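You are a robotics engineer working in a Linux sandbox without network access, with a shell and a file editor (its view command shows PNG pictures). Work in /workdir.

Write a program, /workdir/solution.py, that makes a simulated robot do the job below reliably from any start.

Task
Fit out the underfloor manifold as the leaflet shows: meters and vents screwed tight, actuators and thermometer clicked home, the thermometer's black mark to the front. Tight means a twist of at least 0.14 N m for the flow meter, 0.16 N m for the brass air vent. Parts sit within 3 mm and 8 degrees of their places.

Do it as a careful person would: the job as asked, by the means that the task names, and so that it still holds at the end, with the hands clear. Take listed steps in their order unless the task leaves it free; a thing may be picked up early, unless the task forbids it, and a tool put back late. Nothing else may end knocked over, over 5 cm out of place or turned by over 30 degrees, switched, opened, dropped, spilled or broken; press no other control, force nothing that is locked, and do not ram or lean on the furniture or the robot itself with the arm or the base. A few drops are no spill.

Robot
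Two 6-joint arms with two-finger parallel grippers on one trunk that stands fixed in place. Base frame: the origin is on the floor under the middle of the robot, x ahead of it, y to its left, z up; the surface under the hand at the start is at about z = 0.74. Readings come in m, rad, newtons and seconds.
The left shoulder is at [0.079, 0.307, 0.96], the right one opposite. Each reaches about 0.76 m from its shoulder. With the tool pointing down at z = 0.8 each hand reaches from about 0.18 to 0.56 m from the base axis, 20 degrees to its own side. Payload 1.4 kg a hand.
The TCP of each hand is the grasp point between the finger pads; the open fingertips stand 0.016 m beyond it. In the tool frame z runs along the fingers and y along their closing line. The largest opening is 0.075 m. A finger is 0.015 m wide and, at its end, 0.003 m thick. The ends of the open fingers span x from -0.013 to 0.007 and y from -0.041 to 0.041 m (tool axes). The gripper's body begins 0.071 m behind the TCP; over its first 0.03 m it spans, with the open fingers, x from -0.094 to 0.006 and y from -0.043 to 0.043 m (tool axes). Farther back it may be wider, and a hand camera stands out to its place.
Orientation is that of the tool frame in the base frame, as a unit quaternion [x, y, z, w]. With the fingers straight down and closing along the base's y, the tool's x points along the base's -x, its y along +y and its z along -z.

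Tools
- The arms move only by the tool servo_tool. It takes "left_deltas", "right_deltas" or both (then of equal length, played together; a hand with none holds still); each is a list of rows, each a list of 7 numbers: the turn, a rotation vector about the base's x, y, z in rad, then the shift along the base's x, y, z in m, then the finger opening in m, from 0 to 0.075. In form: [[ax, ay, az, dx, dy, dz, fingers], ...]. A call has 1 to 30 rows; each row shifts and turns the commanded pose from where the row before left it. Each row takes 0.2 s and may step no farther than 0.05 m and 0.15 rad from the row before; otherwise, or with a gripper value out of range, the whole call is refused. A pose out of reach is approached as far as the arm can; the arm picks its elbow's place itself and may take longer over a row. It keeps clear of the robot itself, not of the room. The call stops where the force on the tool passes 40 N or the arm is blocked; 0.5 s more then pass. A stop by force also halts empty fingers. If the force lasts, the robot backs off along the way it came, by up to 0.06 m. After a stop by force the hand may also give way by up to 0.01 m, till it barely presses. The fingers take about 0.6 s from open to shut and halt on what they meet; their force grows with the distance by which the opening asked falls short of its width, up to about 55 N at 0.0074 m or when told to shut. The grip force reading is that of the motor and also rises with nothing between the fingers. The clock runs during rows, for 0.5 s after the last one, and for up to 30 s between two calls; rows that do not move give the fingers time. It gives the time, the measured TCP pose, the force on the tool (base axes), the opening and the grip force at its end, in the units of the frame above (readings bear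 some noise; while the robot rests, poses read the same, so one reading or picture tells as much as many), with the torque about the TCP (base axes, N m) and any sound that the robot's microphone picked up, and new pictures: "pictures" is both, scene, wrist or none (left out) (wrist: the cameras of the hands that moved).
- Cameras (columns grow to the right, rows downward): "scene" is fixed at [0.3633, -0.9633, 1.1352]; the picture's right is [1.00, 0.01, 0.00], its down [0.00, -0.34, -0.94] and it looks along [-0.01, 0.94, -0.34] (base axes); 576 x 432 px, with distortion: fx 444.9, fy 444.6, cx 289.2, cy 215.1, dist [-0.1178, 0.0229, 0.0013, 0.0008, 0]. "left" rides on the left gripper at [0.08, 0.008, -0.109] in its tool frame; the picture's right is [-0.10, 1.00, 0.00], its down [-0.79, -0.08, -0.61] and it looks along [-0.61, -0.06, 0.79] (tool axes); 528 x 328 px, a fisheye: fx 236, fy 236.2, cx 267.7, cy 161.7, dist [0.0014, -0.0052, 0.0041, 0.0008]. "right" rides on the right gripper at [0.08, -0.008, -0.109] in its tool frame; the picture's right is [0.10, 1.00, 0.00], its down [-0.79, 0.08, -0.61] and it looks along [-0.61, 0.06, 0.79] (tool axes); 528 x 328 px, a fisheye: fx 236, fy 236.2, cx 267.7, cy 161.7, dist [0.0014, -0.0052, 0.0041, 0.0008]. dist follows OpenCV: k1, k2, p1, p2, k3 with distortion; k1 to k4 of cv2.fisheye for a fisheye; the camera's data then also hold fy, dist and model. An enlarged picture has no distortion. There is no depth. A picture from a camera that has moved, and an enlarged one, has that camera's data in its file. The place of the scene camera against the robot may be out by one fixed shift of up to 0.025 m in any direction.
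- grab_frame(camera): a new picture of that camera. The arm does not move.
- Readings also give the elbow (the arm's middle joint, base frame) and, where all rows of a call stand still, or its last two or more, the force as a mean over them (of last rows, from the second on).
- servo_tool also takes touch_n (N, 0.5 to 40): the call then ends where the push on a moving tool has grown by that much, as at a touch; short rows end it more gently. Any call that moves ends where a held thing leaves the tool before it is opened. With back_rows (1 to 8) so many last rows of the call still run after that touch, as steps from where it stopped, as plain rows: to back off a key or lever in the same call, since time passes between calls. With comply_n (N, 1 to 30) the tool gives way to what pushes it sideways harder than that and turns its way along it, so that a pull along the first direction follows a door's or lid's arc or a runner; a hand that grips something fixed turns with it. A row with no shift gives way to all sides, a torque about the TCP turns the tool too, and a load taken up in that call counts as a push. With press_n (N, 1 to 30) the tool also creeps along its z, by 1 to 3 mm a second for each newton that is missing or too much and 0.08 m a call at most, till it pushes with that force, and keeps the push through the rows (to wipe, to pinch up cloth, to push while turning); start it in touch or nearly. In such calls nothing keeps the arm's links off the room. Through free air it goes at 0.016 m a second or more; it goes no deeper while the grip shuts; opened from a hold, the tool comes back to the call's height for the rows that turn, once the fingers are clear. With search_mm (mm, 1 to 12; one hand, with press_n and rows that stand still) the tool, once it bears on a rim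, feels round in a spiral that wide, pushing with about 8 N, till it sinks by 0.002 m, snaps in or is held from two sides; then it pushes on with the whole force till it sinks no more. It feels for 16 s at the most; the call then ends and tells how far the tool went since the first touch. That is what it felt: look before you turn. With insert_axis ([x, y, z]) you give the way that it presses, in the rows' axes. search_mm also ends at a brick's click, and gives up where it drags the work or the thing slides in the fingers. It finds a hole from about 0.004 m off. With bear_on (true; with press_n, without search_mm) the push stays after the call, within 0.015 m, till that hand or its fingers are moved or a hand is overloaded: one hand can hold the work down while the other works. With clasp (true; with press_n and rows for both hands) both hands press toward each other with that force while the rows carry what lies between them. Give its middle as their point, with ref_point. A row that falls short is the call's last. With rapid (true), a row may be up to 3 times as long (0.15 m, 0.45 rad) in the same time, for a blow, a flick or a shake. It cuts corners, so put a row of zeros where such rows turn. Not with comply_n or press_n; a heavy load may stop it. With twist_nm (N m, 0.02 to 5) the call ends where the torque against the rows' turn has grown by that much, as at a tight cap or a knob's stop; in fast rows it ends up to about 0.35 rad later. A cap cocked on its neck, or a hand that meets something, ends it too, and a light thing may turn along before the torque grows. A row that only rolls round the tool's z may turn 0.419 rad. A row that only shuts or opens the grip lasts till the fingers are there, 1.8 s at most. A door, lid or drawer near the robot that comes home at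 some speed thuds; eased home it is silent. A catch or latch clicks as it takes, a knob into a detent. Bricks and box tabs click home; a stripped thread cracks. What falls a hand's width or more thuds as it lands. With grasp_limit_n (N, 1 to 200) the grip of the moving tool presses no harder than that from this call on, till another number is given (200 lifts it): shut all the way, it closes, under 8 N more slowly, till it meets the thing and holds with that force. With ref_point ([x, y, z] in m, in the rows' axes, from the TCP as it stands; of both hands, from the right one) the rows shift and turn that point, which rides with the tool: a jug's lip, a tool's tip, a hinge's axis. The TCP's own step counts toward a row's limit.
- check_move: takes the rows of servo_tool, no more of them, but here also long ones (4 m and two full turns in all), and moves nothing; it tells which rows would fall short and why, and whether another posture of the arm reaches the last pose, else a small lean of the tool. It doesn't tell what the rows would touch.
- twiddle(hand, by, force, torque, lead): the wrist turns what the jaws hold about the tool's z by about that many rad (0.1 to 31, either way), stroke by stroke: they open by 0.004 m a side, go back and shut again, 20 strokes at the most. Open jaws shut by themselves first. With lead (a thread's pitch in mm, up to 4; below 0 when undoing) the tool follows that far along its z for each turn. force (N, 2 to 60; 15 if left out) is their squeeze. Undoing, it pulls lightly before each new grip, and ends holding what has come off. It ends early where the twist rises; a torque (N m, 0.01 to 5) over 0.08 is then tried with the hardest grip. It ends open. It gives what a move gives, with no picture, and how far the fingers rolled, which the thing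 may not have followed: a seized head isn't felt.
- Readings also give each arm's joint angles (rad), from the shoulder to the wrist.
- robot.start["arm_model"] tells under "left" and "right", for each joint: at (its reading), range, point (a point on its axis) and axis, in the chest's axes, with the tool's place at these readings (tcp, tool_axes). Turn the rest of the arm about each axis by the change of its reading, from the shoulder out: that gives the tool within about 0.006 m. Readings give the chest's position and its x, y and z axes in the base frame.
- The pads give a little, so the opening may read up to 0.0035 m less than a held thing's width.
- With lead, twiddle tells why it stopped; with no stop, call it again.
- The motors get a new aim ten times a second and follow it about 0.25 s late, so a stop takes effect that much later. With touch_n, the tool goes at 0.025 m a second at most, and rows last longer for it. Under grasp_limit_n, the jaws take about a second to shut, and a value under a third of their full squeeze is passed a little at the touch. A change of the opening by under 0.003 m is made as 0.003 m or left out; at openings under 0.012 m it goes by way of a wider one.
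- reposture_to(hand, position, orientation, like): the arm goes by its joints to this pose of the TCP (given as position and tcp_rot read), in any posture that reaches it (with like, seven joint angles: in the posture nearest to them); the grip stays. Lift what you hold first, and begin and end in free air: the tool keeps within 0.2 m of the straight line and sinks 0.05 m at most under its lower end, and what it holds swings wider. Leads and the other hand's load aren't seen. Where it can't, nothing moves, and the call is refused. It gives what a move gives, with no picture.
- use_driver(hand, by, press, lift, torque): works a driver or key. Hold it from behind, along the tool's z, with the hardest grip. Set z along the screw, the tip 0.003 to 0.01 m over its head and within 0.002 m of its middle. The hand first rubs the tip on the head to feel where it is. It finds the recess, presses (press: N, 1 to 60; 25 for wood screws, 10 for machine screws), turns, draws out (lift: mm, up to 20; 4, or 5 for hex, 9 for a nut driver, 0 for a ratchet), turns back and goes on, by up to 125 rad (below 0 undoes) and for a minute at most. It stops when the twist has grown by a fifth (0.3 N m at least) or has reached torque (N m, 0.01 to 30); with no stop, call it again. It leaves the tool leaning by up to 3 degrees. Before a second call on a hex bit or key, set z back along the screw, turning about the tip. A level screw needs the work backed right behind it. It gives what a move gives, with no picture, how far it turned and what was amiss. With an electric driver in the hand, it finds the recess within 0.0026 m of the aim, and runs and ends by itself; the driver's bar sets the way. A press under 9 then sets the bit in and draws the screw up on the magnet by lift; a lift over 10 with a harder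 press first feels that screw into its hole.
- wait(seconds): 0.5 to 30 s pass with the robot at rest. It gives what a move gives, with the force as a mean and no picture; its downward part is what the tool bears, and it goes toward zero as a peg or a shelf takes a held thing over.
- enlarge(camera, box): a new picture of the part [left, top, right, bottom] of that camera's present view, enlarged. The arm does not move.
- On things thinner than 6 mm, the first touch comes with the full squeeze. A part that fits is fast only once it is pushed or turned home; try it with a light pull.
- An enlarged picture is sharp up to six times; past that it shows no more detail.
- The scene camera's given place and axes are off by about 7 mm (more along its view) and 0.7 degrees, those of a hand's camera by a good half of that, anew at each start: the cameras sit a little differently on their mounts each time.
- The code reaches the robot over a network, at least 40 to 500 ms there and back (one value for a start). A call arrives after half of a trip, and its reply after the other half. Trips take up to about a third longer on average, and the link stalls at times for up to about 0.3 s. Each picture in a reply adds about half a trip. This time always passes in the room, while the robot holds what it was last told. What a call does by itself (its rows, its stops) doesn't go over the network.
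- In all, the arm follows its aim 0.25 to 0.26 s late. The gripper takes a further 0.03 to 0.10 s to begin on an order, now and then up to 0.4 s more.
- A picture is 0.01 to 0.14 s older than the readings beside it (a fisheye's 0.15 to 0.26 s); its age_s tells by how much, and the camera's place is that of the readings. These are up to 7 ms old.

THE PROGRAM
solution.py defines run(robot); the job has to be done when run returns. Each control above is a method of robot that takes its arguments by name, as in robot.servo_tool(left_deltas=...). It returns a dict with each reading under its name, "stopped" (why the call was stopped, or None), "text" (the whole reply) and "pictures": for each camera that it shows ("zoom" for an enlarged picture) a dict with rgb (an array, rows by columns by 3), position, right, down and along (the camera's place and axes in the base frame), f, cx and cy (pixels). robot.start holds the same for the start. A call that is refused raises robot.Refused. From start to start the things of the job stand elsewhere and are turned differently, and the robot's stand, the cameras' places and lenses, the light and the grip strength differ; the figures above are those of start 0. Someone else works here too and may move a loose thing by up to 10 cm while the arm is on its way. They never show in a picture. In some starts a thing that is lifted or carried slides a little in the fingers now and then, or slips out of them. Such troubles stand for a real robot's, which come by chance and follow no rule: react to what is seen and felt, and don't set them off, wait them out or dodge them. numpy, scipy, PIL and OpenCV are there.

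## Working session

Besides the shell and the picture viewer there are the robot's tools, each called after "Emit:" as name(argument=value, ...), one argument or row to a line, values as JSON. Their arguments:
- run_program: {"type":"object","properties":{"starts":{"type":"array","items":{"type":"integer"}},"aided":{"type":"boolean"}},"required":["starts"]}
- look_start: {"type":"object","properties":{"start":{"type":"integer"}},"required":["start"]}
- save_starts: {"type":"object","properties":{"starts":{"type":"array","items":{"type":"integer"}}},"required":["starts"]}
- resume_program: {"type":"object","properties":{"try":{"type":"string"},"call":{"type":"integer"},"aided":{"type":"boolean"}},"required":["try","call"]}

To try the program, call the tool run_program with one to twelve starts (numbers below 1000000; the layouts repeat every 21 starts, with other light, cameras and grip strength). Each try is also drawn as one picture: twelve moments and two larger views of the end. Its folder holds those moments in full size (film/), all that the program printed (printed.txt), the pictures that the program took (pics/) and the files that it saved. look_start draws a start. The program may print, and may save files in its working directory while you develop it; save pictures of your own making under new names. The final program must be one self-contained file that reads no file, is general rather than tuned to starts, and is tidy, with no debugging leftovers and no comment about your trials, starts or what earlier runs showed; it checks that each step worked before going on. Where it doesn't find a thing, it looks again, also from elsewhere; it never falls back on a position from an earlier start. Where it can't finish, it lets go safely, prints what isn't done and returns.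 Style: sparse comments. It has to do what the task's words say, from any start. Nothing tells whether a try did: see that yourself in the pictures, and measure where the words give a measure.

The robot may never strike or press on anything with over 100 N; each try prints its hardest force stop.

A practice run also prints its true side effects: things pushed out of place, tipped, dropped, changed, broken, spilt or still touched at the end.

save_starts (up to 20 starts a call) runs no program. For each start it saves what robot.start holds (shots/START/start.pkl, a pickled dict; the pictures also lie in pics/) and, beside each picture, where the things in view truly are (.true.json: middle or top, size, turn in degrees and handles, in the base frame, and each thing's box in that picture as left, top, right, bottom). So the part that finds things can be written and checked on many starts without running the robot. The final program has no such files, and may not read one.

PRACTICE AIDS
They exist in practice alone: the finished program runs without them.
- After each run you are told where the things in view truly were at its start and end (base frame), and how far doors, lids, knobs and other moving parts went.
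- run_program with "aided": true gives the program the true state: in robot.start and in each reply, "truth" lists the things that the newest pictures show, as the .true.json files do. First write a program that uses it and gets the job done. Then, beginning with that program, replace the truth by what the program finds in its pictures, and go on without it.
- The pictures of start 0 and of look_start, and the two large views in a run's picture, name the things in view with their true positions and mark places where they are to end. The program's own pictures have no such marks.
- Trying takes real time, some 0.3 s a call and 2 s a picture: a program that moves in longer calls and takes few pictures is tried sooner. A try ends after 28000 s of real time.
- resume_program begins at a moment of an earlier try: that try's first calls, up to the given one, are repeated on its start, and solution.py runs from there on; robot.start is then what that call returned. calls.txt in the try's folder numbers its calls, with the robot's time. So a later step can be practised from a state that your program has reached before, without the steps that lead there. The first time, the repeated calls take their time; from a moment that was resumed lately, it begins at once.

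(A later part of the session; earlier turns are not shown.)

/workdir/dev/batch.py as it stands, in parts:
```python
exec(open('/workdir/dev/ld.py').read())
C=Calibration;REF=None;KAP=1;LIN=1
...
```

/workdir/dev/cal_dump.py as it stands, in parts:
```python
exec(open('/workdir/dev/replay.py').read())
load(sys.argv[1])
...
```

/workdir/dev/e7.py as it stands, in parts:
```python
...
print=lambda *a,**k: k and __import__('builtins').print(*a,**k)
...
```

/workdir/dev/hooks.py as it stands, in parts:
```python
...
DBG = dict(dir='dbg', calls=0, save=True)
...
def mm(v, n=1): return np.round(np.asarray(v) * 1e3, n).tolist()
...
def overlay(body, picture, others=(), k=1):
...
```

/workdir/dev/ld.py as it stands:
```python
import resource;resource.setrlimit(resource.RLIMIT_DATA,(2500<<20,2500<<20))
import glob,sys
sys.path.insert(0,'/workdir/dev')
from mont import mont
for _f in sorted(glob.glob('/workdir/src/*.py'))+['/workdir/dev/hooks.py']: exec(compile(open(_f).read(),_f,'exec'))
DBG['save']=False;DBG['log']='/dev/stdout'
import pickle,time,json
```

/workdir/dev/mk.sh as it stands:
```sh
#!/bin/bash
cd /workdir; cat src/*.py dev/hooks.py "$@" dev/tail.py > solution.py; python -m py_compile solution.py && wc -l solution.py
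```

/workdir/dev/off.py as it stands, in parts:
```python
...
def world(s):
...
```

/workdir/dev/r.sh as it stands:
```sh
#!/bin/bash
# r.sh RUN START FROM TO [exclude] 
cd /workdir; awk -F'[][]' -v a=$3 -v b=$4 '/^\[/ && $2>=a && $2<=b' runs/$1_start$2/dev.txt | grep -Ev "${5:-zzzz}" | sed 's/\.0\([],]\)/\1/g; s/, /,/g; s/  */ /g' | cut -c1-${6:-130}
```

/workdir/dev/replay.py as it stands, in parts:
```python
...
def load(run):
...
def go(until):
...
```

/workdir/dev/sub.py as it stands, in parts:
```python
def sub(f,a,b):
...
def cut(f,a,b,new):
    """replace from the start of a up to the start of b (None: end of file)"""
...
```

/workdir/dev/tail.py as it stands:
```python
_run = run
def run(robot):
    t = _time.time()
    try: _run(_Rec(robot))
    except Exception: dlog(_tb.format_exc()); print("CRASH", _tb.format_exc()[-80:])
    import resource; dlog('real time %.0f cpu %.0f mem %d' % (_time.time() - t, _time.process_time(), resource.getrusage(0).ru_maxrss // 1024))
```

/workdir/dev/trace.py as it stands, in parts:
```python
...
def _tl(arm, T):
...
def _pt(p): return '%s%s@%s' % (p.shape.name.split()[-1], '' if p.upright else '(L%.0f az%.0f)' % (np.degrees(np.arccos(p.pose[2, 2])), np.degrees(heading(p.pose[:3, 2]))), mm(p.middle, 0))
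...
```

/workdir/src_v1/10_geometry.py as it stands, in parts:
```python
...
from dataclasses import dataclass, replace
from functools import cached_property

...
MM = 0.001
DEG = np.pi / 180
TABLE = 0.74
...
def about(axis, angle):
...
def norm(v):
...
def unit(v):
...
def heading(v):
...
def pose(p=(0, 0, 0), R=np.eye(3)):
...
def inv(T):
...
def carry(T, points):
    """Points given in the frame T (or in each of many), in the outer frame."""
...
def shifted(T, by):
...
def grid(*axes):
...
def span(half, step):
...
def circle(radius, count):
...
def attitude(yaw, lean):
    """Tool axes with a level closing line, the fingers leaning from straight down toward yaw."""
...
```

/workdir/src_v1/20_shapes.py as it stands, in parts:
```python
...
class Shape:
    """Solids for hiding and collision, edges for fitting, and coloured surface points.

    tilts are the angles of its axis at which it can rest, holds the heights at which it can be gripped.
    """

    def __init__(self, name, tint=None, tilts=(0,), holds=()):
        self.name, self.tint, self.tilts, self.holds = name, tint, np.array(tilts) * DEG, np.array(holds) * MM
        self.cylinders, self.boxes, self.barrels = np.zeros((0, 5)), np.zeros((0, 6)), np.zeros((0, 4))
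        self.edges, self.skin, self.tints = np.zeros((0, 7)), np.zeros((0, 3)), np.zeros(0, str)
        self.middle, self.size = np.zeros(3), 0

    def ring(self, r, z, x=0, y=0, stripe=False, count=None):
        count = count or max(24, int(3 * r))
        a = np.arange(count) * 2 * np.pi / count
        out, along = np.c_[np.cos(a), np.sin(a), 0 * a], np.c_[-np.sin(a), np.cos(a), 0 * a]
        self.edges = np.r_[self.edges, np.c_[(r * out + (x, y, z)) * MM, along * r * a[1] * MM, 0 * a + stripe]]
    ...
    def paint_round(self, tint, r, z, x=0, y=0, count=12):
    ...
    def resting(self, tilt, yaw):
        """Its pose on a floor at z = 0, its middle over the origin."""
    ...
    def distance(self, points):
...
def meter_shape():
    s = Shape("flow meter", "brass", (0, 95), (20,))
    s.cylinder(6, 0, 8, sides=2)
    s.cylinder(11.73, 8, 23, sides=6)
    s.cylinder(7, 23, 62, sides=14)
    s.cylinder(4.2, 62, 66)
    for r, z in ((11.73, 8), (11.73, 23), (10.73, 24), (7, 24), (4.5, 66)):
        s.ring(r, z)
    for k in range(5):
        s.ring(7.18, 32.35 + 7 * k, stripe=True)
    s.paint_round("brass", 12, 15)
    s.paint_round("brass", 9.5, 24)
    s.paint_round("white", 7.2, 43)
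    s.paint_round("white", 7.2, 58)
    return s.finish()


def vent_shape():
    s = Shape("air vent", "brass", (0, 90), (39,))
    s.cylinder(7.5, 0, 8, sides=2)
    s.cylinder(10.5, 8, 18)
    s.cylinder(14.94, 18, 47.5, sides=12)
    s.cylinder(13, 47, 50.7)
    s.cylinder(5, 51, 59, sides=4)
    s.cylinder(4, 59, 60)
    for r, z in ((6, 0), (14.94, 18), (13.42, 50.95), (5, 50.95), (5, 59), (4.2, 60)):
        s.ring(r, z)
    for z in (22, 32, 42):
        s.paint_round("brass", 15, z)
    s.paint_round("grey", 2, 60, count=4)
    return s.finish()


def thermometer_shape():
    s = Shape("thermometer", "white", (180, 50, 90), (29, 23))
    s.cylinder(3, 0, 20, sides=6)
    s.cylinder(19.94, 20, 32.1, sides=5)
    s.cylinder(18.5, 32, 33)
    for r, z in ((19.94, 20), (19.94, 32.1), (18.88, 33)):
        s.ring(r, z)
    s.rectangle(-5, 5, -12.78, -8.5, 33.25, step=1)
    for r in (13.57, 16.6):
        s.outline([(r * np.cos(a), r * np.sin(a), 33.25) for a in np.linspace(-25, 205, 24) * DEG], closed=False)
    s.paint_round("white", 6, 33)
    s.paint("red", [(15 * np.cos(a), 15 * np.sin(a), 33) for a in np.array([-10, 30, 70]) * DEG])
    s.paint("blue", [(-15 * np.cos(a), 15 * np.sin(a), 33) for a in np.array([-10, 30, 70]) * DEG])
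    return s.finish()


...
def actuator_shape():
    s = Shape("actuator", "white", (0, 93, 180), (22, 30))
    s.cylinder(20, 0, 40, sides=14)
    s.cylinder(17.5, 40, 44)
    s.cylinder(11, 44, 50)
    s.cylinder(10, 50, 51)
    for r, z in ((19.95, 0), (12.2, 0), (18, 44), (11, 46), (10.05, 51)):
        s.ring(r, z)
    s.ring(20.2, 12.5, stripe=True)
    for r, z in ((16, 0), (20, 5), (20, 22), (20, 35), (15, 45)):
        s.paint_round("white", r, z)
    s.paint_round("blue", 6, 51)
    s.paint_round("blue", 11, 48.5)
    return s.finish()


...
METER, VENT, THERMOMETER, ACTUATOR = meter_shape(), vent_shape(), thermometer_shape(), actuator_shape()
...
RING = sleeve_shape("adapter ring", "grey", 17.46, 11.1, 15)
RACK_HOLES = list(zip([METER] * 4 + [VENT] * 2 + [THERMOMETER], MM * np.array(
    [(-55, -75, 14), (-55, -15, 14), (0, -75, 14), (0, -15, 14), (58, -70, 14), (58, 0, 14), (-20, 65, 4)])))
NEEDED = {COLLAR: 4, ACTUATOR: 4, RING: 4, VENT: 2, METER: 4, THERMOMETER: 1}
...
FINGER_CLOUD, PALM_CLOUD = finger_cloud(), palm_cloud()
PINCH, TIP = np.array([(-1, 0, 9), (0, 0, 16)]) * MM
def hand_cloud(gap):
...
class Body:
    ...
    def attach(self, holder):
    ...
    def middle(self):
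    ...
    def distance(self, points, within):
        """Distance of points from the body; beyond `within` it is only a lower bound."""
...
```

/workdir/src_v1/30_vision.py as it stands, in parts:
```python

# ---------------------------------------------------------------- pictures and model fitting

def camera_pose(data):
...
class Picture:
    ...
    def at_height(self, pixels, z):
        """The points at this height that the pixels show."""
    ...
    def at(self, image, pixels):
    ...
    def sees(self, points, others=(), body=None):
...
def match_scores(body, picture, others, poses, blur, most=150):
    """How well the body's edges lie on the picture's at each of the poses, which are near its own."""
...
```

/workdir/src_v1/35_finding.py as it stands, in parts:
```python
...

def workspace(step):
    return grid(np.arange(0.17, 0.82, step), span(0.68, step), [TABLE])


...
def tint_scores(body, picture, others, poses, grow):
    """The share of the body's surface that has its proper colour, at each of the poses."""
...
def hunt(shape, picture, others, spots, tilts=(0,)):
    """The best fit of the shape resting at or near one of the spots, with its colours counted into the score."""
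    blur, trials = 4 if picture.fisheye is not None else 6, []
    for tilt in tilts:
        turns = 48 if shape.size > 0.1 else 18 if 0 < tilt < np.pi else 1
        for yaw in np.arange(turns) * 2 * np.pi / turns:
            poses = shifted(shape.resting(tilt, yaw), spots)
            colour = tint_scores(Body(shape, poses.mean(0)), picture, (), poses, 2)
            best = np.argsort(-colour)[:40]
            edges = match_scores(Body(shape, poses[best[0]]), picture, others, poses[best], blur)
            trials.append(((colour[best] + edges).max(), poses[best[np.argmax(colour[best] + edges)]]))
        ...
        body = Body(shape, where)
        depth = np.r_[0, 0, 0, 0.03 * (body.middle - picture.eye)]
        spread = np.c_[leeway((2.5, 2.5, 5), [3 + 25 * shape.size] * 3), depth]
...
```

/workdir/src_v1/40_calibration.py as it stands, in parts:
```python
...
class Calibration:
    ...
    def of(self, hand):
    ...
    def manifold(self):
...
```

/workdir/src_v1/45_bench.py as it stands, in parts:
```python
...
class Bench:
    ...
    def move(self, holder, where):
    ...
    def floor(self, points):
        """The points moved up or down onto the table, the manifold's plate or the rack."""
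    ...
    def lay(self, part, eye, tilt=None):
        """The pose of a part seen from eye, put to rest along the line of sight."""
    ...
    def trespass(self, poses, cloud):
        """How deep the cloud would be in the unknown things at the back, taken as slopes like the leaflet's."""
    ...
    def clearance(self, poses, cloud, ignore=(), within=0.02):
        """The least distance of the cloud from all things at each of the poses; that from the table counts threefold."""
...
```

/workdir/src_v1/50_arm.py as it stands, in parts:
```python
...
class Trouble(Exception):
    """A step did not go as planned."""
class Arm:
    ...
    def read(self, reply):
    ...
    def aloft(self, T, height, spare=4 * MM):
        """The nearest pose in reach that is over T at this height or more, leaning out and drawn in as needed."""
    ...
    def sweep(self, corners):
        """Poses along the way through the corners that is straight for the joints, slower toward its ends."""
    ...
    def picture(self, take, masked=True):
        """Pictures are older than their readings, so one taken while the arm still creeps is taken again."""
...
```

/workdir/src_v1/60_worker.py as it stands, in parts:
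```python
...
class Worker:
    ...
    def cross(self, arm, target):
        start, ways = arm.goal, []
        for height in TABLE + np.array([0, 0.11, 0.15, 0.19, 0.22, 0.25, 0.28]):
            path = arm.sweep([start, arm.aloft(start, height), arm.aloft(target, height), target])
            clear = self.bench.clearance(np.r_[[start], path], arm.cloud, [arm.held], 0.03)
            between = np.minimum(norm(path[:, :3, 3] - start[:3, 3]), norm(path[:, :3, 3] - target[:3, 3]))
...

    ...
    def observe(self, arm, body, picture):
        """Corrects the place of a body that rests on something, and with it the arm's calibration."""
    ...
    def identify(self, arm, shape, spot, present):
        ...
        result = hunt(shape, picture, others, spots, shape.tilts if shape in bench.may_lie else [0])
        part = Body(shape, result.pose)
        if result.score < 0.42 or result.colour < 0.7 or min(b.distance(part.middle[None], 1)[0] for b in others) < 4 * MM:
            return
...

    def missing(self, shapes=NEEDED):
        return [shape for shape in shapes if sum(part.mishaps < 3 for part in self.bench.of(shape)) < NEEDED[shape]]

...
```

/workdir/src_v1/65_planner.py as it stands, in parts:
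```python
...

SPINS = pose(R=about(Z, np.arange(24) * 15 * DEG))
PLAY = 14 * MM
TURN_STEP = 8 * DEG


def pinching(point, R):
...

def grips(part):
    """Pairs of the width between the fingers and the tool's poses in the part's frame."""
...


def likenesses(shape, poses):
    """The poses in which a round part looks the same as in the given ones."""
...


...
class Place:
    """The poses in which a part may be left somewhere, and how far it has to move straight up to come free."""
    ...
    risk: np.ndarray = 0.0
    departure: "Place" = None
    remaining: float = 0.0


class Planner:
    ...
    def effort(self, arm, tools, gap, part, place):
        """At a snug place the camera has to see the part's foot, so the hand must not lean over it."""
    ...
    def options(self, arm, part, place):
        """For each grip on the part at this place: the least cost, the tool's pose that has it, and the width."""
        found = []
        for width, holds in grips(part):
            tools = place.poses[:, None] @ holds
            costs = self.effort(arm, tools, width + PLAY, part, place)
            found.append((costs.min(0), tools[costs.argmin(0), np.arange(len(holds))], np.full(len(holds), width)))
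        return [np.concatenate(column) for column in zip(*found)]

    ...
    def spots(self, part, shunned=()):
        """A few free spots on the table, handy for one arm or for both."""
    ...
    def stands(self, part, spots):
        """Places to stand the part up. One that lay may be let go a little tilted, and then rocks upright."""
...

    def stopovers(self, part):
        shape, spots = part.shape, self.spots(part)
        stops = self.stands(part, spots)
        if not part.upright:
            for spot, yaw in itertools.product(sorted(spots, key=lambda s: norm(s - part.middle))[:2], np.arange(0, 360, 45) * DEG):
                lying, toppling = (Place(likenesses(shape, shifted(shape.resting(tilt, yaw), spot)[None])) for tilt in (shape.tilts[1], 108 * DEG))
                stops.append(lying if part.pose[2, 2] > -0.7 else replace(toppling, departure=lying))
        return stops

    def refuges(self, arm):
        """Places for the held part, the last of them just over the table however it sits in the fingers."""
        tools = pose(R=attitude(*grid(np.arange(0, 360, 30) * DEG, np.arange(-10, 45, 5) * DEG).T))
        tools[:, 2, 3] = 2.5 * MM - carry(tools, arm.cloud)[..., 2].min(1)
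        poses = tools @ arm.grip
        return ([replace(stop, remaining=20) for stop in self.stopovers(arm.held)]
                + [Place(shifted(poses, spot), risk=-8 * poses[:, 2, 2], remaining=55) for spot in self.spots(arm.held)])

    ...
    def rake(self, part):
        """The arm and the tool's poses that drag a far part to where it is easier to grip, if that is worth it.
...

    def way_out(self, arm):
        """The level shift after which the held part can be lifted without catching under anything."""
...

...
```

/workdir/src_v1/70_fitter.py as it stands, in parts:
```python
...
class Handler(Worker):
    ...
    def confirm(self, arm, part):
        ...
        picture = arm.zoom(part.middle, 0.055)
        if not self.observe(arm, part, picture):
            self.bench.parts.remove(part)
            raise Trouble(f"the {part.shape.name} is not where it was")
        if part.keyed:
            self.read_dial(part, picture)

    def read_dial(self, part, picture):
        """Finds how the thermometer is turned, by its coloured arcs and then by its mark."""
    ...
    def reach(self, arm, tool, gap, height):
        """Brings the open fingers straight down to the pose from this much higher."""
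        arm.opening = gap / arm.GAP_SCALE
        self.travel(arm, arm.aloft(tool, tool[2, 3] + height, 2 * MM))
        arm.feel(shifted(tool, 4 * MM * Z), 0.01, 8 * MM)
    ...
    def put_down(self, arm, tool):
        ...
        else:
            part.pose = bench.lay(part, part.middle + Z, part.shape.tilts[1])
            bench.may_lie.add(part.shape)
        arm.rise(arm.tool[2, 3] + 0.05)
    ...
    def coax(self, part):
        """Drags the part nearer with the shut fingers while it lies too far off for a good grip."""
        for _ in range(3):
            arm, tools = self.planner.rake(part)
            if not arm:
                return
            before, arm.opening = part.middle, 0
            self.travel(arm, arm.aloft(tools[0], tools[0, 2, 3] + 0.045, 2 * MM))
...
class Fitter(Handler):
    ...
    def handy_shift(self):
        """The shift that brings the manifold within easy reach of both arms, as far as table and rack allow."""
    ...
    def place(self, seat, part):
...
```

```bash
cd /workdir && cat > dev/dump.py <<'E'
exec(open('/workdir/dev/replay.py').read())
run_=sys.argv[1];load(run_);OUT=[];_r=Planner.route
def route(s,part,goals):
    try: return _r(s,part,goals)
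    except Trouble:
        b=s.bench
        if not any(o['shape']==part.shape.name and norm(o['at']-part.middle)<.01 for o in OUT):
            OUT.append(dict(call=DBG['calls'],shape=part.shape.name,at=part.middle,M=b.manifold.pose,R=b.rack.pose,depths=b.depths,i=b.parts.index(part),goal=(goals[0].poses,goals[0].lift,goals[0].snug),
              parts=[(p.shape.name,p.pose,'M' if p.holder is b.manifold else 'R' if p.holder is b.rack else None) for p in b.parts]))
            pickle.dump(OUT,open('/tmp/st_%s.pkl'%run_,'wb'))
        raise
Planner.route=route
go(int(sys.argv[2]))
E
(nohup python dev/dump.py 018_start1 3700 >/tmp/d1.txt 2>&1 &) ; (nohup python dev/dump.py 018_start3 3700 >/tmp/d3.txt 2>&1 &)
python - <<'E'
exec(open('/workdir/dev/sub.py').read())
sub('10_','from functools import cached_property','from functools import cached_property, lru_cache')
sub('20_','''holds the heights at which it can be gripped.
    """

    def __init__(self, name, tint=None, tilts=(0,), holds=()):
        self.name, self.tint, self.tilts, self.holds = name, tint, np.array(tilts) * DEG, np.array(holds) * MM
''','''holds and makeshifts the heights at which it can be gripped.
    """

    def __init__(self, name, tint=None, tilts=(0,), holds=(), makeshifts=()):
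        self.name, self.tint, self.tilts = name, tint, np.array(tilts) * DEG
        self.holds, self.makeshifts = np.array(holds) * MM, np.array(makeshifts) * MM
''')
sub('20_','(0, 95), (20,))','(0, 95), (20,), (13, 38, 50, 59))')
sub('20_','(0, 90), (39,))','(0, 90), (39,), (23, 31, 45, 58))')
sub('20_','(0, 93, 180), (22, 30))','(0, 93, 180), (22, 30), (8, 37))')
sub('20_','''    s.paint_round("white", 6, 33)
''','''    s.paint_round("white", 6, 33)
    s.paint_round("white", 13, 20, count=18)
''')
sub('20_','((19.94, 20), (19.94, 32.1), (18.88, 33))','((3, 0), (19.94, 20), (19.94, 32.1), (18.88, 33))')
cut('65_','def grips(part):','def likenesses','''@lru_cache(None)
def grips(shape, keyed):
    """Triples of the width between the fingers, the tool's poses in the part's frame, and a cost."""
    found = []
    for heights, step, cost in ((shape.holds, 7.5, 0), (shape.makeshifts, 15, 4)):
        leans, c = np.arange(-180, 180, step) * DEG, shape.cylinders
        for height in heights:
            R, radius = attitude(0, leans), c[(c[:, 2] <= height) & (c[:, 3] >= height), 4].max()
            deeper = np.clip(radius - 13 * MM, 0, 6 * MM) * np.sin(leans) ** 4
            holds = pinching(Z * height + R[..., 2] * deeper[:, None], R)
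            holds = holds[[shape.distance(carry(hold, FINGER_CLOUD + Y * radius)).min() > -MM for hold in holds]]
            found.append((2 * radius, np.vstack(SPINS[:, None] @ holds) if keyed else holds, cost))
    if shape is not THERMOMETER:
        R = about(X, np.array([-90, 90]) * DEG)
        found.append((shape.height, pinching(shape.middle + R @ Z * 4 * MM * (shape is ACTUATOR), R), 0 if shape is ACTUATOR else 4))
    return found


''')
sub('65_','''        for width, holds in grips(part):
            tools = place.poses[:, None] @ holds
            costs = self.effort(arm, tools, width + PLAY, part, place)
''','''        for width, holds, cost in grips(part.shape, part.keyed):
            tools = place.poses[:, None] @ holds
            costs = cost + self.effort(arm, tools, width + PLAY, part, place)
''')
sub('65_','''    def way_out(self, arm):''','''    def shove(self, part):
        """The arm and the tool's poses that push a hemmed-in part out to where it can be gripped."""
        bench, source, outline, cloud = self.bench, self.source(part), part.shape.edges[:, :3], hand_cloud(0)
        best = min(self.costs(part, source).min() - 4, 30), None, None
        yaw, lean, roll = grid(np.arange(0, 360, 30) * DEG, np.arange(-30, 65, 15) * DEG, span(25, 25) * DEG).T
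        R = attitude(yaw, lean) @ about(X, roll)
        for way in circle(1, 16) if best[0] > 5 and not part.holder else ():
            drags = np.outer(np.arange(0, 0.19, 0.015), way)
            room, inland = bench.clearance(shifted(part.pose, drags + 2 * MM * Z), outline, [part]), bench.inland(part.middle + drags)
            drags = drags[np.minimum.accumulate((room > min(0, room[0]) - 1.5 * MM) & (inland >= min(0.05, inland[0])))]
            back = ((part.middle - carry(part.pose, outline)) @ way).max() + 11 * MM
            tools = pose([*part.middle[:2], carry(part.pose, outline)[:, 2].max() - 8 * MM] - way * back - R @ TIP, R)
            pushes = []
            for arm in self.arms if len(drags) > 1 else ():
                starts = tools[arm.room(tools) > 4 * MM]
                clear = np.minimum(*(bench.clearance(shifted(starts, Z * up), cloud) for up in (0, 0.025)))
                for tool in starts[np.argsort(-clear)[:min(8, (clear > 2.5 * MM).sum())]]:
                    path = shifted(tool, drags)
                    clear = np.minimum.accumulate(np.minimum(bench.clearance(path, cloud, [part]), arm.room(path)))
                    pushes.append((np.interp(clear / MM, (2, 2.5, 10), (99, 4, 0)) + 100 * bench.trespass(path, cloud), arm, path))
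            for end in range(2, len(drags) * bool(pushes), 2):
                costs, arm, path = min(pushes, key=lambda push: push[0][end])
                total = costs[end] + 30 * norm(drags[end])
                if total < best[0]:
                    total += self.costs(part, replace(source, poses=shifted(source.poses, drags[end - 1]))).min()
                    best = min(best, (total, arm, path[:end + 1]), key=lambda choice: choice[0])
        return best[1:]

    def way_out(self, arm):''')
sub('70_','''"""Drags the part nearer with the shut fingers while it lies too far off for a good grip."""
        for _ in range(3):
            arm, tools = self.planner.rake(part)
            if not arm:
                return
''','''"""Slides the part with the shut fingers while it lies too far off or too hemmed in for a good grip."""
        for _ in range(3):
            arm, tools = self.planner.rake(part)
            if not arm:
                arm, tools = self.planner.shove(part)
            if not arm:
                return
''')
sub('70_','arm.opening = gap / arm.GAP_SCALE\n','arm.opening = min(arm.WIDE, gap / arm.GAP_SCALE)\n')
E
cat > dev/cases.py <<'E'
exec(open('/workdir/dev/off.py').read())
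SH={s.name:s for s in NEEDED}
def solve(F,part,goal,verbose=False):
    P=F.planner;how=''
    for _ in range(3):
        arm,tools=P.rake(part);k='r'
        if not arm: (arm,tools),k=P.shove(part),'s'
        if not arm: break
        d=(carry(tools[-1],TIP)-carry(tools[0],TIP))*(1,1,0);how+=k;part.pose=shifted(part.pose,d-unit(d)*.008)
        low=F.bench.lay(part,part.middle+Z)
        if low[2,3]<part.pose[2,3]-.01: part.pose=low
        if verbose: print('  ',k,arm.name,mm(d,0),_tl(arm,tools[0]))
    try: arm,onward,places=P.route(part,[goal])
    except Trouble: return how+'X'
    c,t,w=P.options(arm,part,P.source(part));b=np.argmin(c+onward)
    if verbose: print('   grip',_tl(arm,t[b]),'w',mm(w[b]),'cost %.1f+%.1f'%(c[b],onward[b]))
    return how+'.'
def case(rng,shape,kind):
    F=world(int(rng.integers(20)));b=F.bench;b.move(b.manifold,shifted(b.manifold.pose,F.handy_shift()));M=b.manifold.pose
    i=rng.choice([i for i,s in enumerate(F.seats) if s.shape is shape]);b.parts=[p for p in b.parts if p.holder]
    for s in F.seats[:i+1]:
        if b.of(s.shape) and b.of(s.shape)[0].holder is b.rack: b.parts.remove(b.of(s.shape)[0])
        if s is not F.seats[i]: b.parts.append(Body(s.shape,M@pose(s.home)));b.parts[-1].attach(b.manifold)
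    for _ in range(4000):
        tilt=shape.tilts[1] if shape in(METER,VENT) else 0 if shape is RING else rng.choice(shape.tilts[:2])
        body=b.rack if kind in('rack','onrack') else b.manifold
        p=carry(body.pose,(body.shape.high+.1)*rng.uniform(-1,1,3));f=b.floor(p[None])[0]
        part=Body(shape,shifted(shape.resting(tilt,rng.uniform(0,7)),f));on=f[2]>TABLE+.01
        c=b.clearance(shifted(part.pose,6*MM*Z)[None],shape.edges[:,:3],[],.2)[0]
        rear=carry(inv(M),p)[1]>.1
        if c>0 and f[0]>.26 and {'plate':not on and c<.004,'rack':not on and c<.004,'onrack':on,'onplate':on and abs(carry(inv(M),p)[1])>.04,'behind':rear and c>.01}[kind]: break
    b.parts.append(part);return F,part,F.place(F.seats[i],part)
def state(o):
    F=world(0);b=F.bench;b.manifold.pose=o['M'];b.rack.pose=o['R'];b.depths=o['depths'];b.parts=[]
    for n,T,h in o['parts']:
        b.parts.append(Body(SH[n],T))
        if h: b.parts[-1].attach(b.manifold if h=='M' else b.rack)
    return F,b.parts[o['i']],Place(*o['goal'])
if __name__=='__main__':
  DBG['log']='/dev/null'
  if sys.argv[1]=='st':
    for f in sorted(glob.glob('/tmp/st_%s*.pkl'%sys.argv[2])):
        for o in pickle.load(open(f,'rb')):
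            F,p,g=state(o);t=time.time();print(f[8:-4],o['call'],_pt(p));print('  =>',solve(F,p,g,True),'%.0fs'%(time.time()-t))
  else:
   for kind in sys.argv[2:]:
    for shape in NEEDED:
        rng=np.random.default_rng(1);t=time.time();out=[]
        for _ in range(int(sys.argv[1])):
            F,p,g=case(rng,shape,kind);at=carry(inv(F.bench.manifold.pose),p.middle);r=solve(F,p,g);out.append(r+('%d,%d'%(at[0]*100,at[1]*100) if 'X' in r else ''))
        print(kind,shape.name.split()[-1],' '.join(out),'%.0fs'%(time.time()-t),flush=True)
E
timeout 570 python dev/cases.py 8 plate
```

```text
plate collar . . . . X-22,0 . . X11,11 150s
plate actuator . . . . . . . . 262s
plate ring . . . . . . . . 124s
```

```bash
cd /workdir && python - <<'E'
exec(open('/workdir/dev/sub.py').read())
cut('60_','''        start, ways = arm.goal, []''','''            clear = self.bench''','''        start, ways, heights = arm.goal, [], TABLE + np.array([0, 0.11, 0.15, 0.19, 0.22, 0.25, 0.28])
        above = [[arm.aloft(end, height) for height in np.unique(heights.clip(end[2, 3]))] for end in (start, target)]
        for corners in sorted(itertools.product(*above), key=lambda pair: pair[0][2, 3] + pair[1][2, 3]):
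            path = arm.sweep([start, *corners, target])
''')
sub('65_','''SPINS = pose(R=about(Z, np.arange(24) * 15 * DEG))
PLAY''','PLAY')
sub('35_','''def workspace(step):''','''SPINS = pose(R=about(Z, np.arange(24) * 15 * DEG))


def workspace(step):''')
cut('35_','''    blur, trials = 4 if''','''        depth = np.r_''','''    blur, trials, sight = 4 if picture.fisheye is not None else 6, [], unit(spots.mean(0) - picture.eye)
    for tilt in tilts:
        turns = 48 if shape.size > 0.1 else 18 if 0 < tilt < np.pi else 1
        for yaw in np.arange(turns) * 2 * np.pi / turns:
            poses = shifted(shape.resting(tilt, yaw), spots)
            colour = tint_scores(Body(shape, poses.mean(0)), picture, (), poses, 2)
            best = np.argsort(-colour)[:40]
            scores = colour[best] + match_scores(Body(shape, poses[best[0]]), picture, others, poses[best], blur)
            edge_on = shape is THERMOMETER and abs(poses[0, :3, 2] @ sight) < 0.35
            trials.append((scores.max() + 0.1 * (turns == 1) - edge_on, poses[best[scores.argmax()]]))
    results = []
    for _, where in sorted(trials, key=lambda trial: -trial[0])[:3]:
        body = Body(shape, where)
        if shape is THERMOMETER:
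            body.pose = where @ SPINS[np.argmax(tint_scores(body, picture, others, where @ SPINS, 5))]
''')
cut('60_','''        part = Body(shape, result.pose)
        if result.score < 0.42''','''    def missing''','''        holes = [carry(bench.rack.pose, offset) for kind, offset in RACK_HOLES if kind is shape]
        lodged = [hunt(shape, picture, others, hole[None]) for hole in holes if norm(hole - spot) < 0.04]
        best = max([result, *lodged], key=lambda each: each.score + 0.5 * each.colour)
        part = Body(shape, best.pose)
        if best.score < 0.42 or best.colour < 0.7 or any(b.distance(part.middle[None], 1) < 4 * MM for b in others if b is not bench.rack):
            return
        if rivals and (len(bench.of(shape)) >= NEEDED[shape] or norm(rivals[0].middle - part.middle) < 0.04):
            bench.parts.remove(rivals[0])
        if best is result:
            part.pose = bench.lay(part, picture.eye)
        else:
            part.pose = pose(min(holes, key=lambda hole: norm(hole - part.middle)), about(Z, heading(part.pose[:3, 0])))
            part.attach(bench.rack)
        bench.parts.append(part)
        present.append(part)

''')
sub('65_','for tilt in (shape.tilts[1], 108 * DEG))','for tilt in shape.tilts[1] + (0, 15 * DEG))')
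E
cat dev/ld.py; sleep 420; ls -la /tmp/st_*; pgrep -f dump.py
```

```text
import resource;resource.setrlimit(resource.RLIMIT_DATA,(2500<<20,2500<<20))
import glob,sys
sys.path.insert(0,'/workdir/dev')
from mont import mont
for _f in sorted(glob.glob('/workdir/src/*.py'))+['/workdir/dev/hooks.py']: exec(compile(open(_f).read(),_f,'exec'))
DBG['save']=False;DBG['log']='/dev/stdout'
import pickle,time,json
-rw-r--r-- 1 agent agent 383451 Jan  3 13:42 /tmp/st_018_start1.pkl
-rw-r--r-- 1 agent agent 955981 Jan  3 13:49 /tmp/st_018_start3.pkl
8078
8080
```

```bash
cd /workdir && cat > dev/ht.py <<'E'
exec(open('/workdir/dev/ld.py').read())
run_,shape,z=sys.argv[1],eval(sys.argv[2]),float(sys.argv[3]);calls=[int(c) for c in sys.argv[5:]];ims=[]
f=open('/workdir/runs/%s/log.pkl'%run_,'rb')
for i in range(max(calls)+1):
    n,k,r=pickle.load(f)
    if i==0 or i in calls:
        for p in r['pictures'].values(): p['rgb']=cv2.imdecode(p['rgb'],1)
    if i==0:
        class R: start=r
        F=Fitter(R)
    if i in calls:
        d=r['pictures']['zoom'];pic=Picture(d,camera_pose(d),F.arms[k['camera']=='left'].cast);spot=pic.at_height(pic.size/2,z+shape.radius)-Z*shape.radius
        res=hunt(shape,pic,[],spot+grid(span(.03,.003),span(.03,.003),[0]),eval(sys.argv[4]) or shape.tilts)
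        print(i,'s %.2f c %.2f tilt %.0f'%(res.score,res.colour,np.degrees(np.arccos(res.pose[2,2]))))
        cv2.imwrite('/tmp/h%d.jpg'%i,overlay(Body(shape,res.pose),pic)[...,::-1])
E
timeout 300 python dev/ht.py 018_start1 THERMOMETER .74 0 2646 2652 2660 2738 2744 2647 2673 2675 2715 2730 2696 2714; timeout 200 python dev/ht.py 018_start3 THERMOMETER .744 [0] 2400 2408 2531
```

```text
2646 s 0.58 c 1.00 tilt 177
2647 s 0.22 c 1.00 tilt 90
2652 s 0.63 c 1.00 tilt 177
2660 s 0.60 c 1.00 tilt 178
2673 s 0.46 c 1.00 tilt 178
2675 s 0.18 c 1.00 tilt 90
2696 s 0.44 c 1.00 tilt 90
2714 s 0.30 c 1.00 tilt 90
2715 s 0.23 c 0.88 tilt 89
2730 s 0.26 c 1.00 tilt 179
2738 s 0.52 c 1.00 tilt 179
2744 s 0.61 c 1.00 tilt 178
2400 s 0.68 c 1.00 tilt 5
2408 s 0.67 c 1.00 tilt 4
2531 s 0.64 c 1.00 tilt 4
```

```bash
cd /workdir && python - <<'E'
exec(open('/workdir/dev/sub.py').read())
sub('60_','''        part = Body(shape, best.pose)
        if best.score < 0.42 or best.colour < 0.7 or any(b.distance(part.middle[None], 1) < 4 * MM for b in others if b is not bench.rack):
            return
''','''        part = Body(shape, best.pose)
        taken = any(body.distance(part.middle[None], 1) < 4 * MM for body in others if body is not bench.rack)
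        if taken or best.score < (0.5 if shape is THERMOMETER else 0.42) or best.colour < 0.7:
            return
''')
E
sleep 200; pgrep -f dump.py; timeout 370 python dev/cases.py st 018 | sed 's/\.0\([],]\)/\1/g; s/, /,/g'
```

```text
8078
018_start1 539 meter(L96 az-153)@[572,329,751]
  => X 5s
018_start1 1555 vent(L91 az130)@[428,-62,773]
  => X 9s
018_start1 2999 thermometer(L50 az-23)@[755,134,753]
   r left [-68,16,0] l [778,129,777] az 77 lean 0 room 5
   grip l [700,146,763] az -23 lean 47 room 22 w 39.9 cost 0.2+4.6
  => r. 5s
018_start1 3145 thermometer(L93 az0)@[343,23,779]
  => X 5s
018_start3 640 meter(L97 az28)@[408,487,771]
   s left [83,34,0] l [364,469,790] az 47 lean 32 room 57
   grip l [472,512,761] az 28 lean 0 room 29 w 23.5 cost 0.4+5.9
  => s. 11s
018_start3 1469 vent(L90 az15)@[431,285,755]
   grip l [457,294,764] az 15 lean -0 room 81 w 10.0 cost 5.0+9.2
  => . 21s
018_start3 2484 thermometer(L54 az6)@[646,248,754]
   s left [-64,64,0] l [664,222,786] az 90 lean 0 room 30
   grip l [595,307,765] az 5 lean 21 room 44 w 39.9 cost 0.0+0.9
  => s. 6s
018_start3 3174 ring(L86 az-80)@[816,-384,758]
  => X 3s
018_start3 3189 ring(L88 az67)@[814,-414,758]
  => X 3s
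018_start3 3200 ring(L92 az94)@[822,-403,758]
  => X 2s
018_start3 3224 ring(L86 az-73)@[827,-381,758]
  => X 2s
018_start3 3261 ring(L89 az107)@[728,-141,758]
   r right [-146,-35,0] r [747,-136,777] az 103 lean 0 room 6
   grip r [585,-175,765] az 17 lean 30 room 77 w 15.0 cost 4.4+9.6
  => r. 22s
018_start3 3497 actuator@[438,-120,784]
   s right [11,-28,0] r [420,-95,816] az -60 lean 0 room 61
   grip r [443,-145,793] az 60 lean 45 room 87 w 40.0 cost 0.3+0.2
  => s. 37s
018_start3 3508 actuator(L92 az145)@[708,-160,761]
   grip r [693,-151,765] az -34 lean 47 room 24 w 40.0 cost 7.8+9.4
  => . 16s
```

```bash
cd /workdir && for s in 1 3; do grep -h "hunt#" runs/018_start$s/dev.txt | grep -v "thermo\|manifold\|rack" | awk '{split($(NF-8),a,"=");split($(NF-7),b,"="); if(a[2]>=0.42&&b[2]>=0.7&&($NF>15)) print}' | sed 's/, /,/g; s/  */ /g; s/locking //; s/adapter //; s/flow //; s/air //; s/hunt//; s/ at//; s/tilt //' | awk '{k=$3 substr($7,1,3); if(!(k in S) || S[k]<1) print; S[k]++}' | paste - - ; done; dev/r.sh 018 3 3125 3175 | grep "ring" | cut -c1-100
```

```text
[19] #15 actuator s=0.73 c=0.90 n=181 [456.0,-347.0,760.0] 92	[22] #18 actuator s=0.68 c=0.87 n=136 [615.0,-308.0,761.0] 92
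[409] #137 meter s=0.62 c=0.87 n=225 [765.0,277.0,758.0] 97	[539] #161 meter s=0.69 c=0.90 n=221 [601.0,344.0,756.0] 96
[590] #177 meter s=0.66 c=0.92 n=196 [322.0,523.0,757.0] 97	[1104] #409 actuator s=0.57 c=0.91 n=24 [489.0,-232.0,752.0] 93
[1427] #576 meter s=0.57 c=0.70 n=107 [599.0,346.0,757.0] 94	[1467] #593 vent s=0.58 c=0.77 n=154 [448.0,-81.0,776.0] 91
[2014] #860 actuator s=0.47 c=0.72 n=125 [700.0,-242.0,763.0] 93	[2263] #999 actuator s=0.61 c=0.85 n=20 [511.0,-230.0,757.0] 94
[2558] #1118 collar s=0.64 c=1.00 n=78 [438.0,-247.0,751.0] 90	[2751] #1226 collar s=0.54 c=0.95 n=65 [456.0,-251.0,751.0] 91
[3462] #1691 ring s=0.47 c=0.95 n=89 [547.0,-228.0,759.0] 89	[3577] #1749 ring s=0.55 c=0.91 n=11 [379.0,147.0,776.0] 90
[3783] #1832 actuator s=0.67 c=0.96 n=179 [668.0,37.0,760.0] 92	[3889] #1872 actuator s=0.66 c=0.94 n=184 [542.0,-296.0,763.0] 92
[4011] #1908 actuator s=0.67 c=0.98 n=190 [590.0,-172.0,761.0] 92	
[10] #6 actuator s=0.69 c=0.86 n=196 [639.0,-251.0,761.0] 91	[206] #80 meter s=0.73 c=0.77 n=183 [496.0,295.0,753.0] 97
[345] #108 meter s=0.68 c=0.76 n=169 [378.0,472.0,776.0] 97	[1461] #503 vent s=0.69 c=0.78 n=120 [403.0,278.0,755.0] 90
[2123] #810 collar s=0.61 c=1.00 n=98 [525.0,539.0,752.0] 91	[3046] #1207 ring s=0.59 c=0.88 n=112 [717.0,-129.0,751.0] 93
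[3094] #1225 meter s=0.42 c=0.88 n=65 [461.0,269.0,771.0] 94	[3162] #1258 ring s=0.44 c=1.00 n=106 [796.0,-400.0,762.0] 90
[3174] #1266 ring s=0.49 c=0.92 n=106 [815.0,-376.0,757.0] 86	[3181] #1268 collar s=0.55 c=0.71 n=35 [441.0,-9.0,770.0] 90
[3200] #1277 ring s=0.46 c=1.00 n=112 [829.0,-411.0,754.0] 92	[3251] #1298 ring s=0.45 c=0.83 n=36 [463.0,-63.0,776.0] 90
[3261] #1304 ring s=0.43 c=0.71 n=100 [730.0,-148.0,758.0] 89	[3266] #1306 ring s=0.59 c=0.77 n=111 [726.0,-143.0,754.0] 87
[3308] #1324 ring s=0.58 c=0.96 n=117 [741.0,-145.0,759.0] 91	[3397] #1353 actuator s=0.68 c=0.83 n=189 [728.0,-174.0,761.0] 92
[3398] #1354 actuator s=0.68 c=0.92 n=197 [650.0,-256.0,762.0] 92	[3746] #1517 actuator s=0.66 c=1.00 n=194 [578.0,-134.0,758.0] 92
[3127] * TROUBLE the adapter ring slipped out of the fingers
[3135] hunt#1242 adapter ring s=0.59 c=0.94 n=108 at [544,-64,736] tilt 1
[3135] stock - + ring@[542,-67,747]
[3139] hunt#1244 adapter ring s=0.35 c=1.00 n=46 at [460,-55,776] tilt 90
[3145] hunt#1247 adapter ring s=0.19 c=0.80 n=62 at [393,-64,775] tilt 90
[3146] hunt#1248 adapter ring s=0.46 c=0.94 n=112 at [538,-77,751] tilt 2
[3151] fit#1251 adapter ring s=0.00 n=0 u=0 d=[0,0,0] [0,0,0]
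[3151] * TROUBLE the adapter ring is not where it was
[3157] hunt#1253 adapter ring s=0.86 c=0.62 n=3 at [420,152,775] tilt 90
[3158] hunt#1254 adapter ring s=0.26 c=0.69 n=50 at [468,-64,775] tilt 90
[3159] hunt#1255 adapter ring s=0.50 c=0.67 n=12 at [393,156,774] tilt 90
[3160] hunt#1256 adapter ring s=0.61 c=0.69 n=122 at [723,-129,753] tilt 93
[3161] hunt#1257 adapter ring s=0.16 c=1.00 n=100 at [698,87,741] tilt 0
[3162] hunt#1258 adapter ring s=0.44 c=1.00 n=106 at [796,-400,762] tilt 90
[3164] stock - + ring(L90 az70)@[805,-395,757]
[3174] hunt#1266 adapter ring s=0.49 c=0.92 n=106 at [815,-376,757] tilt 86
[3174] * stock - actuator@[448,-198,766] ring(L90 az70)@[805,-395,757] + actuator@[467,-256,766] rin
[3174] * TROUBLE there is no way to get at the adapter ring
```

```bash
cd /workdir && python dev/mont.py 5 0.4 runs/018_start3/dbg/{1207,1306,1266,1251,1298,1353}.jpg runs/018_start1/dbg/{0161,1691,0860,1749}.jpg
```

```text
(no output)
```

View /workdir/pics/m.png

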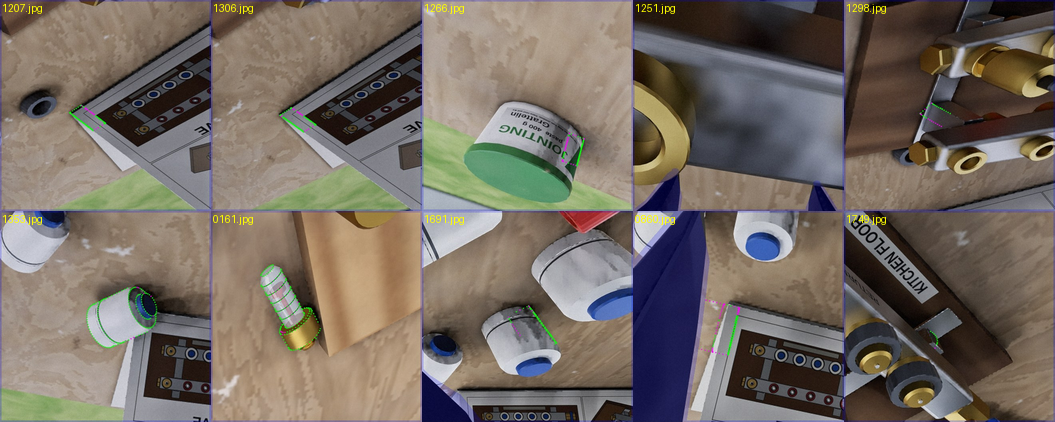

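```bash
cd /workdir && pkill -f dump.py; python - <<'E'
exec(open('/workdir/dev/sub.py').read())
sub('35_','edge_on = shape is THERMOMETER and','edge_on = shape in (THERMOMETER, RING) and')
sub('60_','''        if taken or best.score < (0.5 if shape is THERMOMETER else 0.42) or best.colour < 0.7:''','''        if taken or best.score < (0.42 if part.upright else 0.49) or best.colour < 0.7 or best.count < 30:''')
sub('70_','''        if not self.observe(arm, part, picture):
            self.bench.parts.remove(part)
            raise Trouble(f"the {part.shape.name} is not where it was")
        if part.keyed:
            self.read_dial(part, picture)
''','''        if self.observe(arm, part, picture):
            if part.keyed:
                self.read_dial(part, picture)
        elif picture.sees(part.middle + circle(part.shape.radius, 12), [b for b in self.bench.bodies if b is not part]).mean() > 0.5:
            self.bench.parts.remove(part)
            raise Trouble(f"the {part.shape.name} is not where it was")
''')
E
cat > /tmp/a.py <<'E'
__name__='x';exec(open('/workdir/dev/cases.py').read())
o=pickle.load(open('/tmp/st_018_start1.pkl','rb'))[0];F,p,g=state(o);P=F.planner
print([_pt(q) for q in F.bench.parts if norm(q.middle-p.middle)<.15],mm(F.bench.rack.pose[:3,3]),F.bench.inland(p.middle))
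c=P.costs(p,P.source(p));print(c.min(1),np.isfinite(c).sum());print([mm(s,0) for s in P.spots(p)])
on=P.costs(p,g);print(on.min(1),(c+on).min())
for s in P.stopovers(p)[4:]: a=P.costs(p,s);print('%.0f/%.0f'%((a+c).min(),(a+on).min()),end=' ')
E
timeout 300 python /tmp/a.py
```

```text
Traceback (most recent call last):
  File "/tmp/a.py", line 1, in <module>
    __name__='x';exec(open('/workdir/dev/cases.py').read())
                 ~~~~^^^^^^^^^^^^^^^^^^^^^^^^^^^^^^^^^^^^^^
  File "<string>", line 1, in <module>
  File "<string>", line 1, in <module>
  File "<string>", line 5, in <module>
  File "/workdir/src/65_planner.py", line 39, in <module>
    @dataclass(eq=False)
     ~~~~~~~~~^^^^^^^^^^
AttributeError: 'NoneType' object has no attribute '__dict__'. Did you mean: '__dir__'?
```

```bash
cd /workdir && sed -i 's/departure: "Place" = None/departure: object = None/' src/65_planner.py && timeout 300 python /tmp/a.py 2>&1 | tail -5
```

```text
['vent@[435.0, 335.0, 784.0]', 'vent@[503.0, 355.0, 784.0]', 'thermometer@[544.0, 448.0, 761.0]', 'meter(L96 az-153)@[572.0, 329.0, 751.0]'] [486.6, 410.5, 740.1] 0.26287594
[inf inf] 0
[[310.0, -540.0, 740.0], [310.0, 540.0, 740.0], [460.0, -510.0, 740.0], [325.0, 330.0, 740.0], [625.0, 0.0, 740.0]]
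[0.5233 0.4739] inf
inf/17 inf/inf inf/2 inf/2 inf/2 inf/inf inf/inf inf/inf inf/inf inf/inf inf/inf inf/inf inf/inf inf/inf inf/inf inf/inf inf/inf 
```

```bash
cd /workdir && (timeout 1500 python dev/cases.py 10 plate onplate > /tmp/c1.txt 2>&1 &) ; timeout 1500 python dev/cases.py 10 behind rack onrack > /tmp/c2.txt 2>&1; sleep 5; cat /tmp/c1.txt /tmp/c2.txt
```

```text
Still running in the background as job /tmp/bash_jobs.1000/ebf149f5c5b1 (pid 8383).
```

```bash
sleep 300; cat /tmp/c1.txt /tmp/c2.txt
```

```text
plate collar . . . . X-22,0 . . X11,11 s. . 129s
plate actuator . . . . . . . . s. s. 193s
plate ring . . . . . . . . X-11,11 . 101s
plate vent . . . . . s. . . . s. 104s
plate meter . ss. . s. sX22,-3 . . . . . 150s
plate thermometer . . X10,-11 X-28,12 . X23,-8 X-4,-11 X15,-11 X1,11 X-18,11 153s
onplate collar . . . . . . . . . . 102s
onplate actuator . . X-5,8 . X0,8 . . X-16,5 . . 141s
onplate ring . . . . . X7,7 . . . X-7,6 145s
onplate vent . . . . . X7,7 . . . . 81s
onplate meter . . . . . X7,7 X18,6 . . . 82s
behind collar . s. . . . . . . s. . 105s
behind actuator . s. . . . . . . s. . 116s
behind ring . . . . . . . . . . 23s
behind vent . . . s. . . s. X-21,17 . . 131s
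behind meter . . s. . . . . s. s. . 88s
behind thermometer . X22,14 . ss. X-12,13 s. . X28,11 . rsX9,17 238s
rack collar . X-40,21 . s. s. . . . . . 95s
rack actuator . . . . . . . . . . 81s
rack ring . . . . . . . . . . 80s
rack vent X-40,27 . . . . s. . . . . 110s
rack meter r. . . . . . . s. X-24,4 ss. 122s
rack thermometer sX-24,7 . X-29,16 X-23,-2 s. X-24,1 r. X-18,11 sX-21,12 . 196s
onrack collar . . . . . . . . . . 24s
onrack actuator . . . . . . . . . . 67s
```

```bash
cd /workdir && pkill -f cases.py; python - <<'E'
exec(open('/workdir/dev/sub.py').read())
cut('65_','''    def stopovers(self, part):''','''    def refuges''','''    def stopovers(self, part):
        """Places for a change of grip. A part that stands on its head is let go where it topples onto its side."""
        shape, spots, inverted = part.shape, self.spots(part), part.pose[2, 2] < -0.7

        def place(tilt, yaw, spot):
            return Place(likenesses(shape, shifted(shape.resting(tilt, yaw), spot)[None]))

        stops = self.stands(part, spots) + [place(np.pi, 0, spot) for spot in spots if inverted]
        if not part.upright:
            for spot, yaw in itertools.product(sorted(spots, key=lambda s: norm(s - part.middle))[:2], np.arange(0, 360, 45) * DEG):
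                lying = place(shape.tilts[1], yaw, spot)
                stops.append(replace(place(shape.tilts[1] + 15 * DEG, yaw, spot), departure=lying) if inverted else lying)
        return stops

''')
sub('70_','''            part.pose = bench.lay(part, part.middle + Z, part.shape.tilts[1])
''','''            part.pose = bench.lay(part, part.middle + Z, part.shape.tilts[1] if part.pose[2, 2] > -0.85 else np.pi)
''')
E
cat dev/dd.sh; time timeout 570 dev/dd.sh 1 4 11 12 
```

```text
#!/bin/bash
cd /workdir; printf "%s\n" "$@" | xargs -P2 -I{} sh -c 'timeout 570 python dev/dry.py {} 2>&1 | tail -4 | uniq | cut -c1-170'
4 done 19 sim 1822 calls 1242 cpu 112 {'put_down': 4, 'TROUBLE': 0, 'LIMIT': 0}
1 done 19 sim 1885 calls 1297 cpu 124 {'put_down': 7, 'TROUBLE': 0, 'LIMIT': 0}
11 done 19 sim 1794 calls 1231 cpu 81 {'put_down': 4, 'TROUBLE': 0, 'LIMIT': 0}
12 done 19 sim 1954 calls 1363 cpu 116 {'put_down': 9, 'TROUBLE': 0, 'LIMIT': 0}
real	4m1.790s
user	6m33.068s
sys	0m40.091s
```

```bash
cd /workdir && dev/mk.sh dev/trace.py && df -h /workdir | tail -1 && du -sh runs
```

```text
2315 solution.py
/dev/vda        252G   12G   70G  15% /
11G	runs
```

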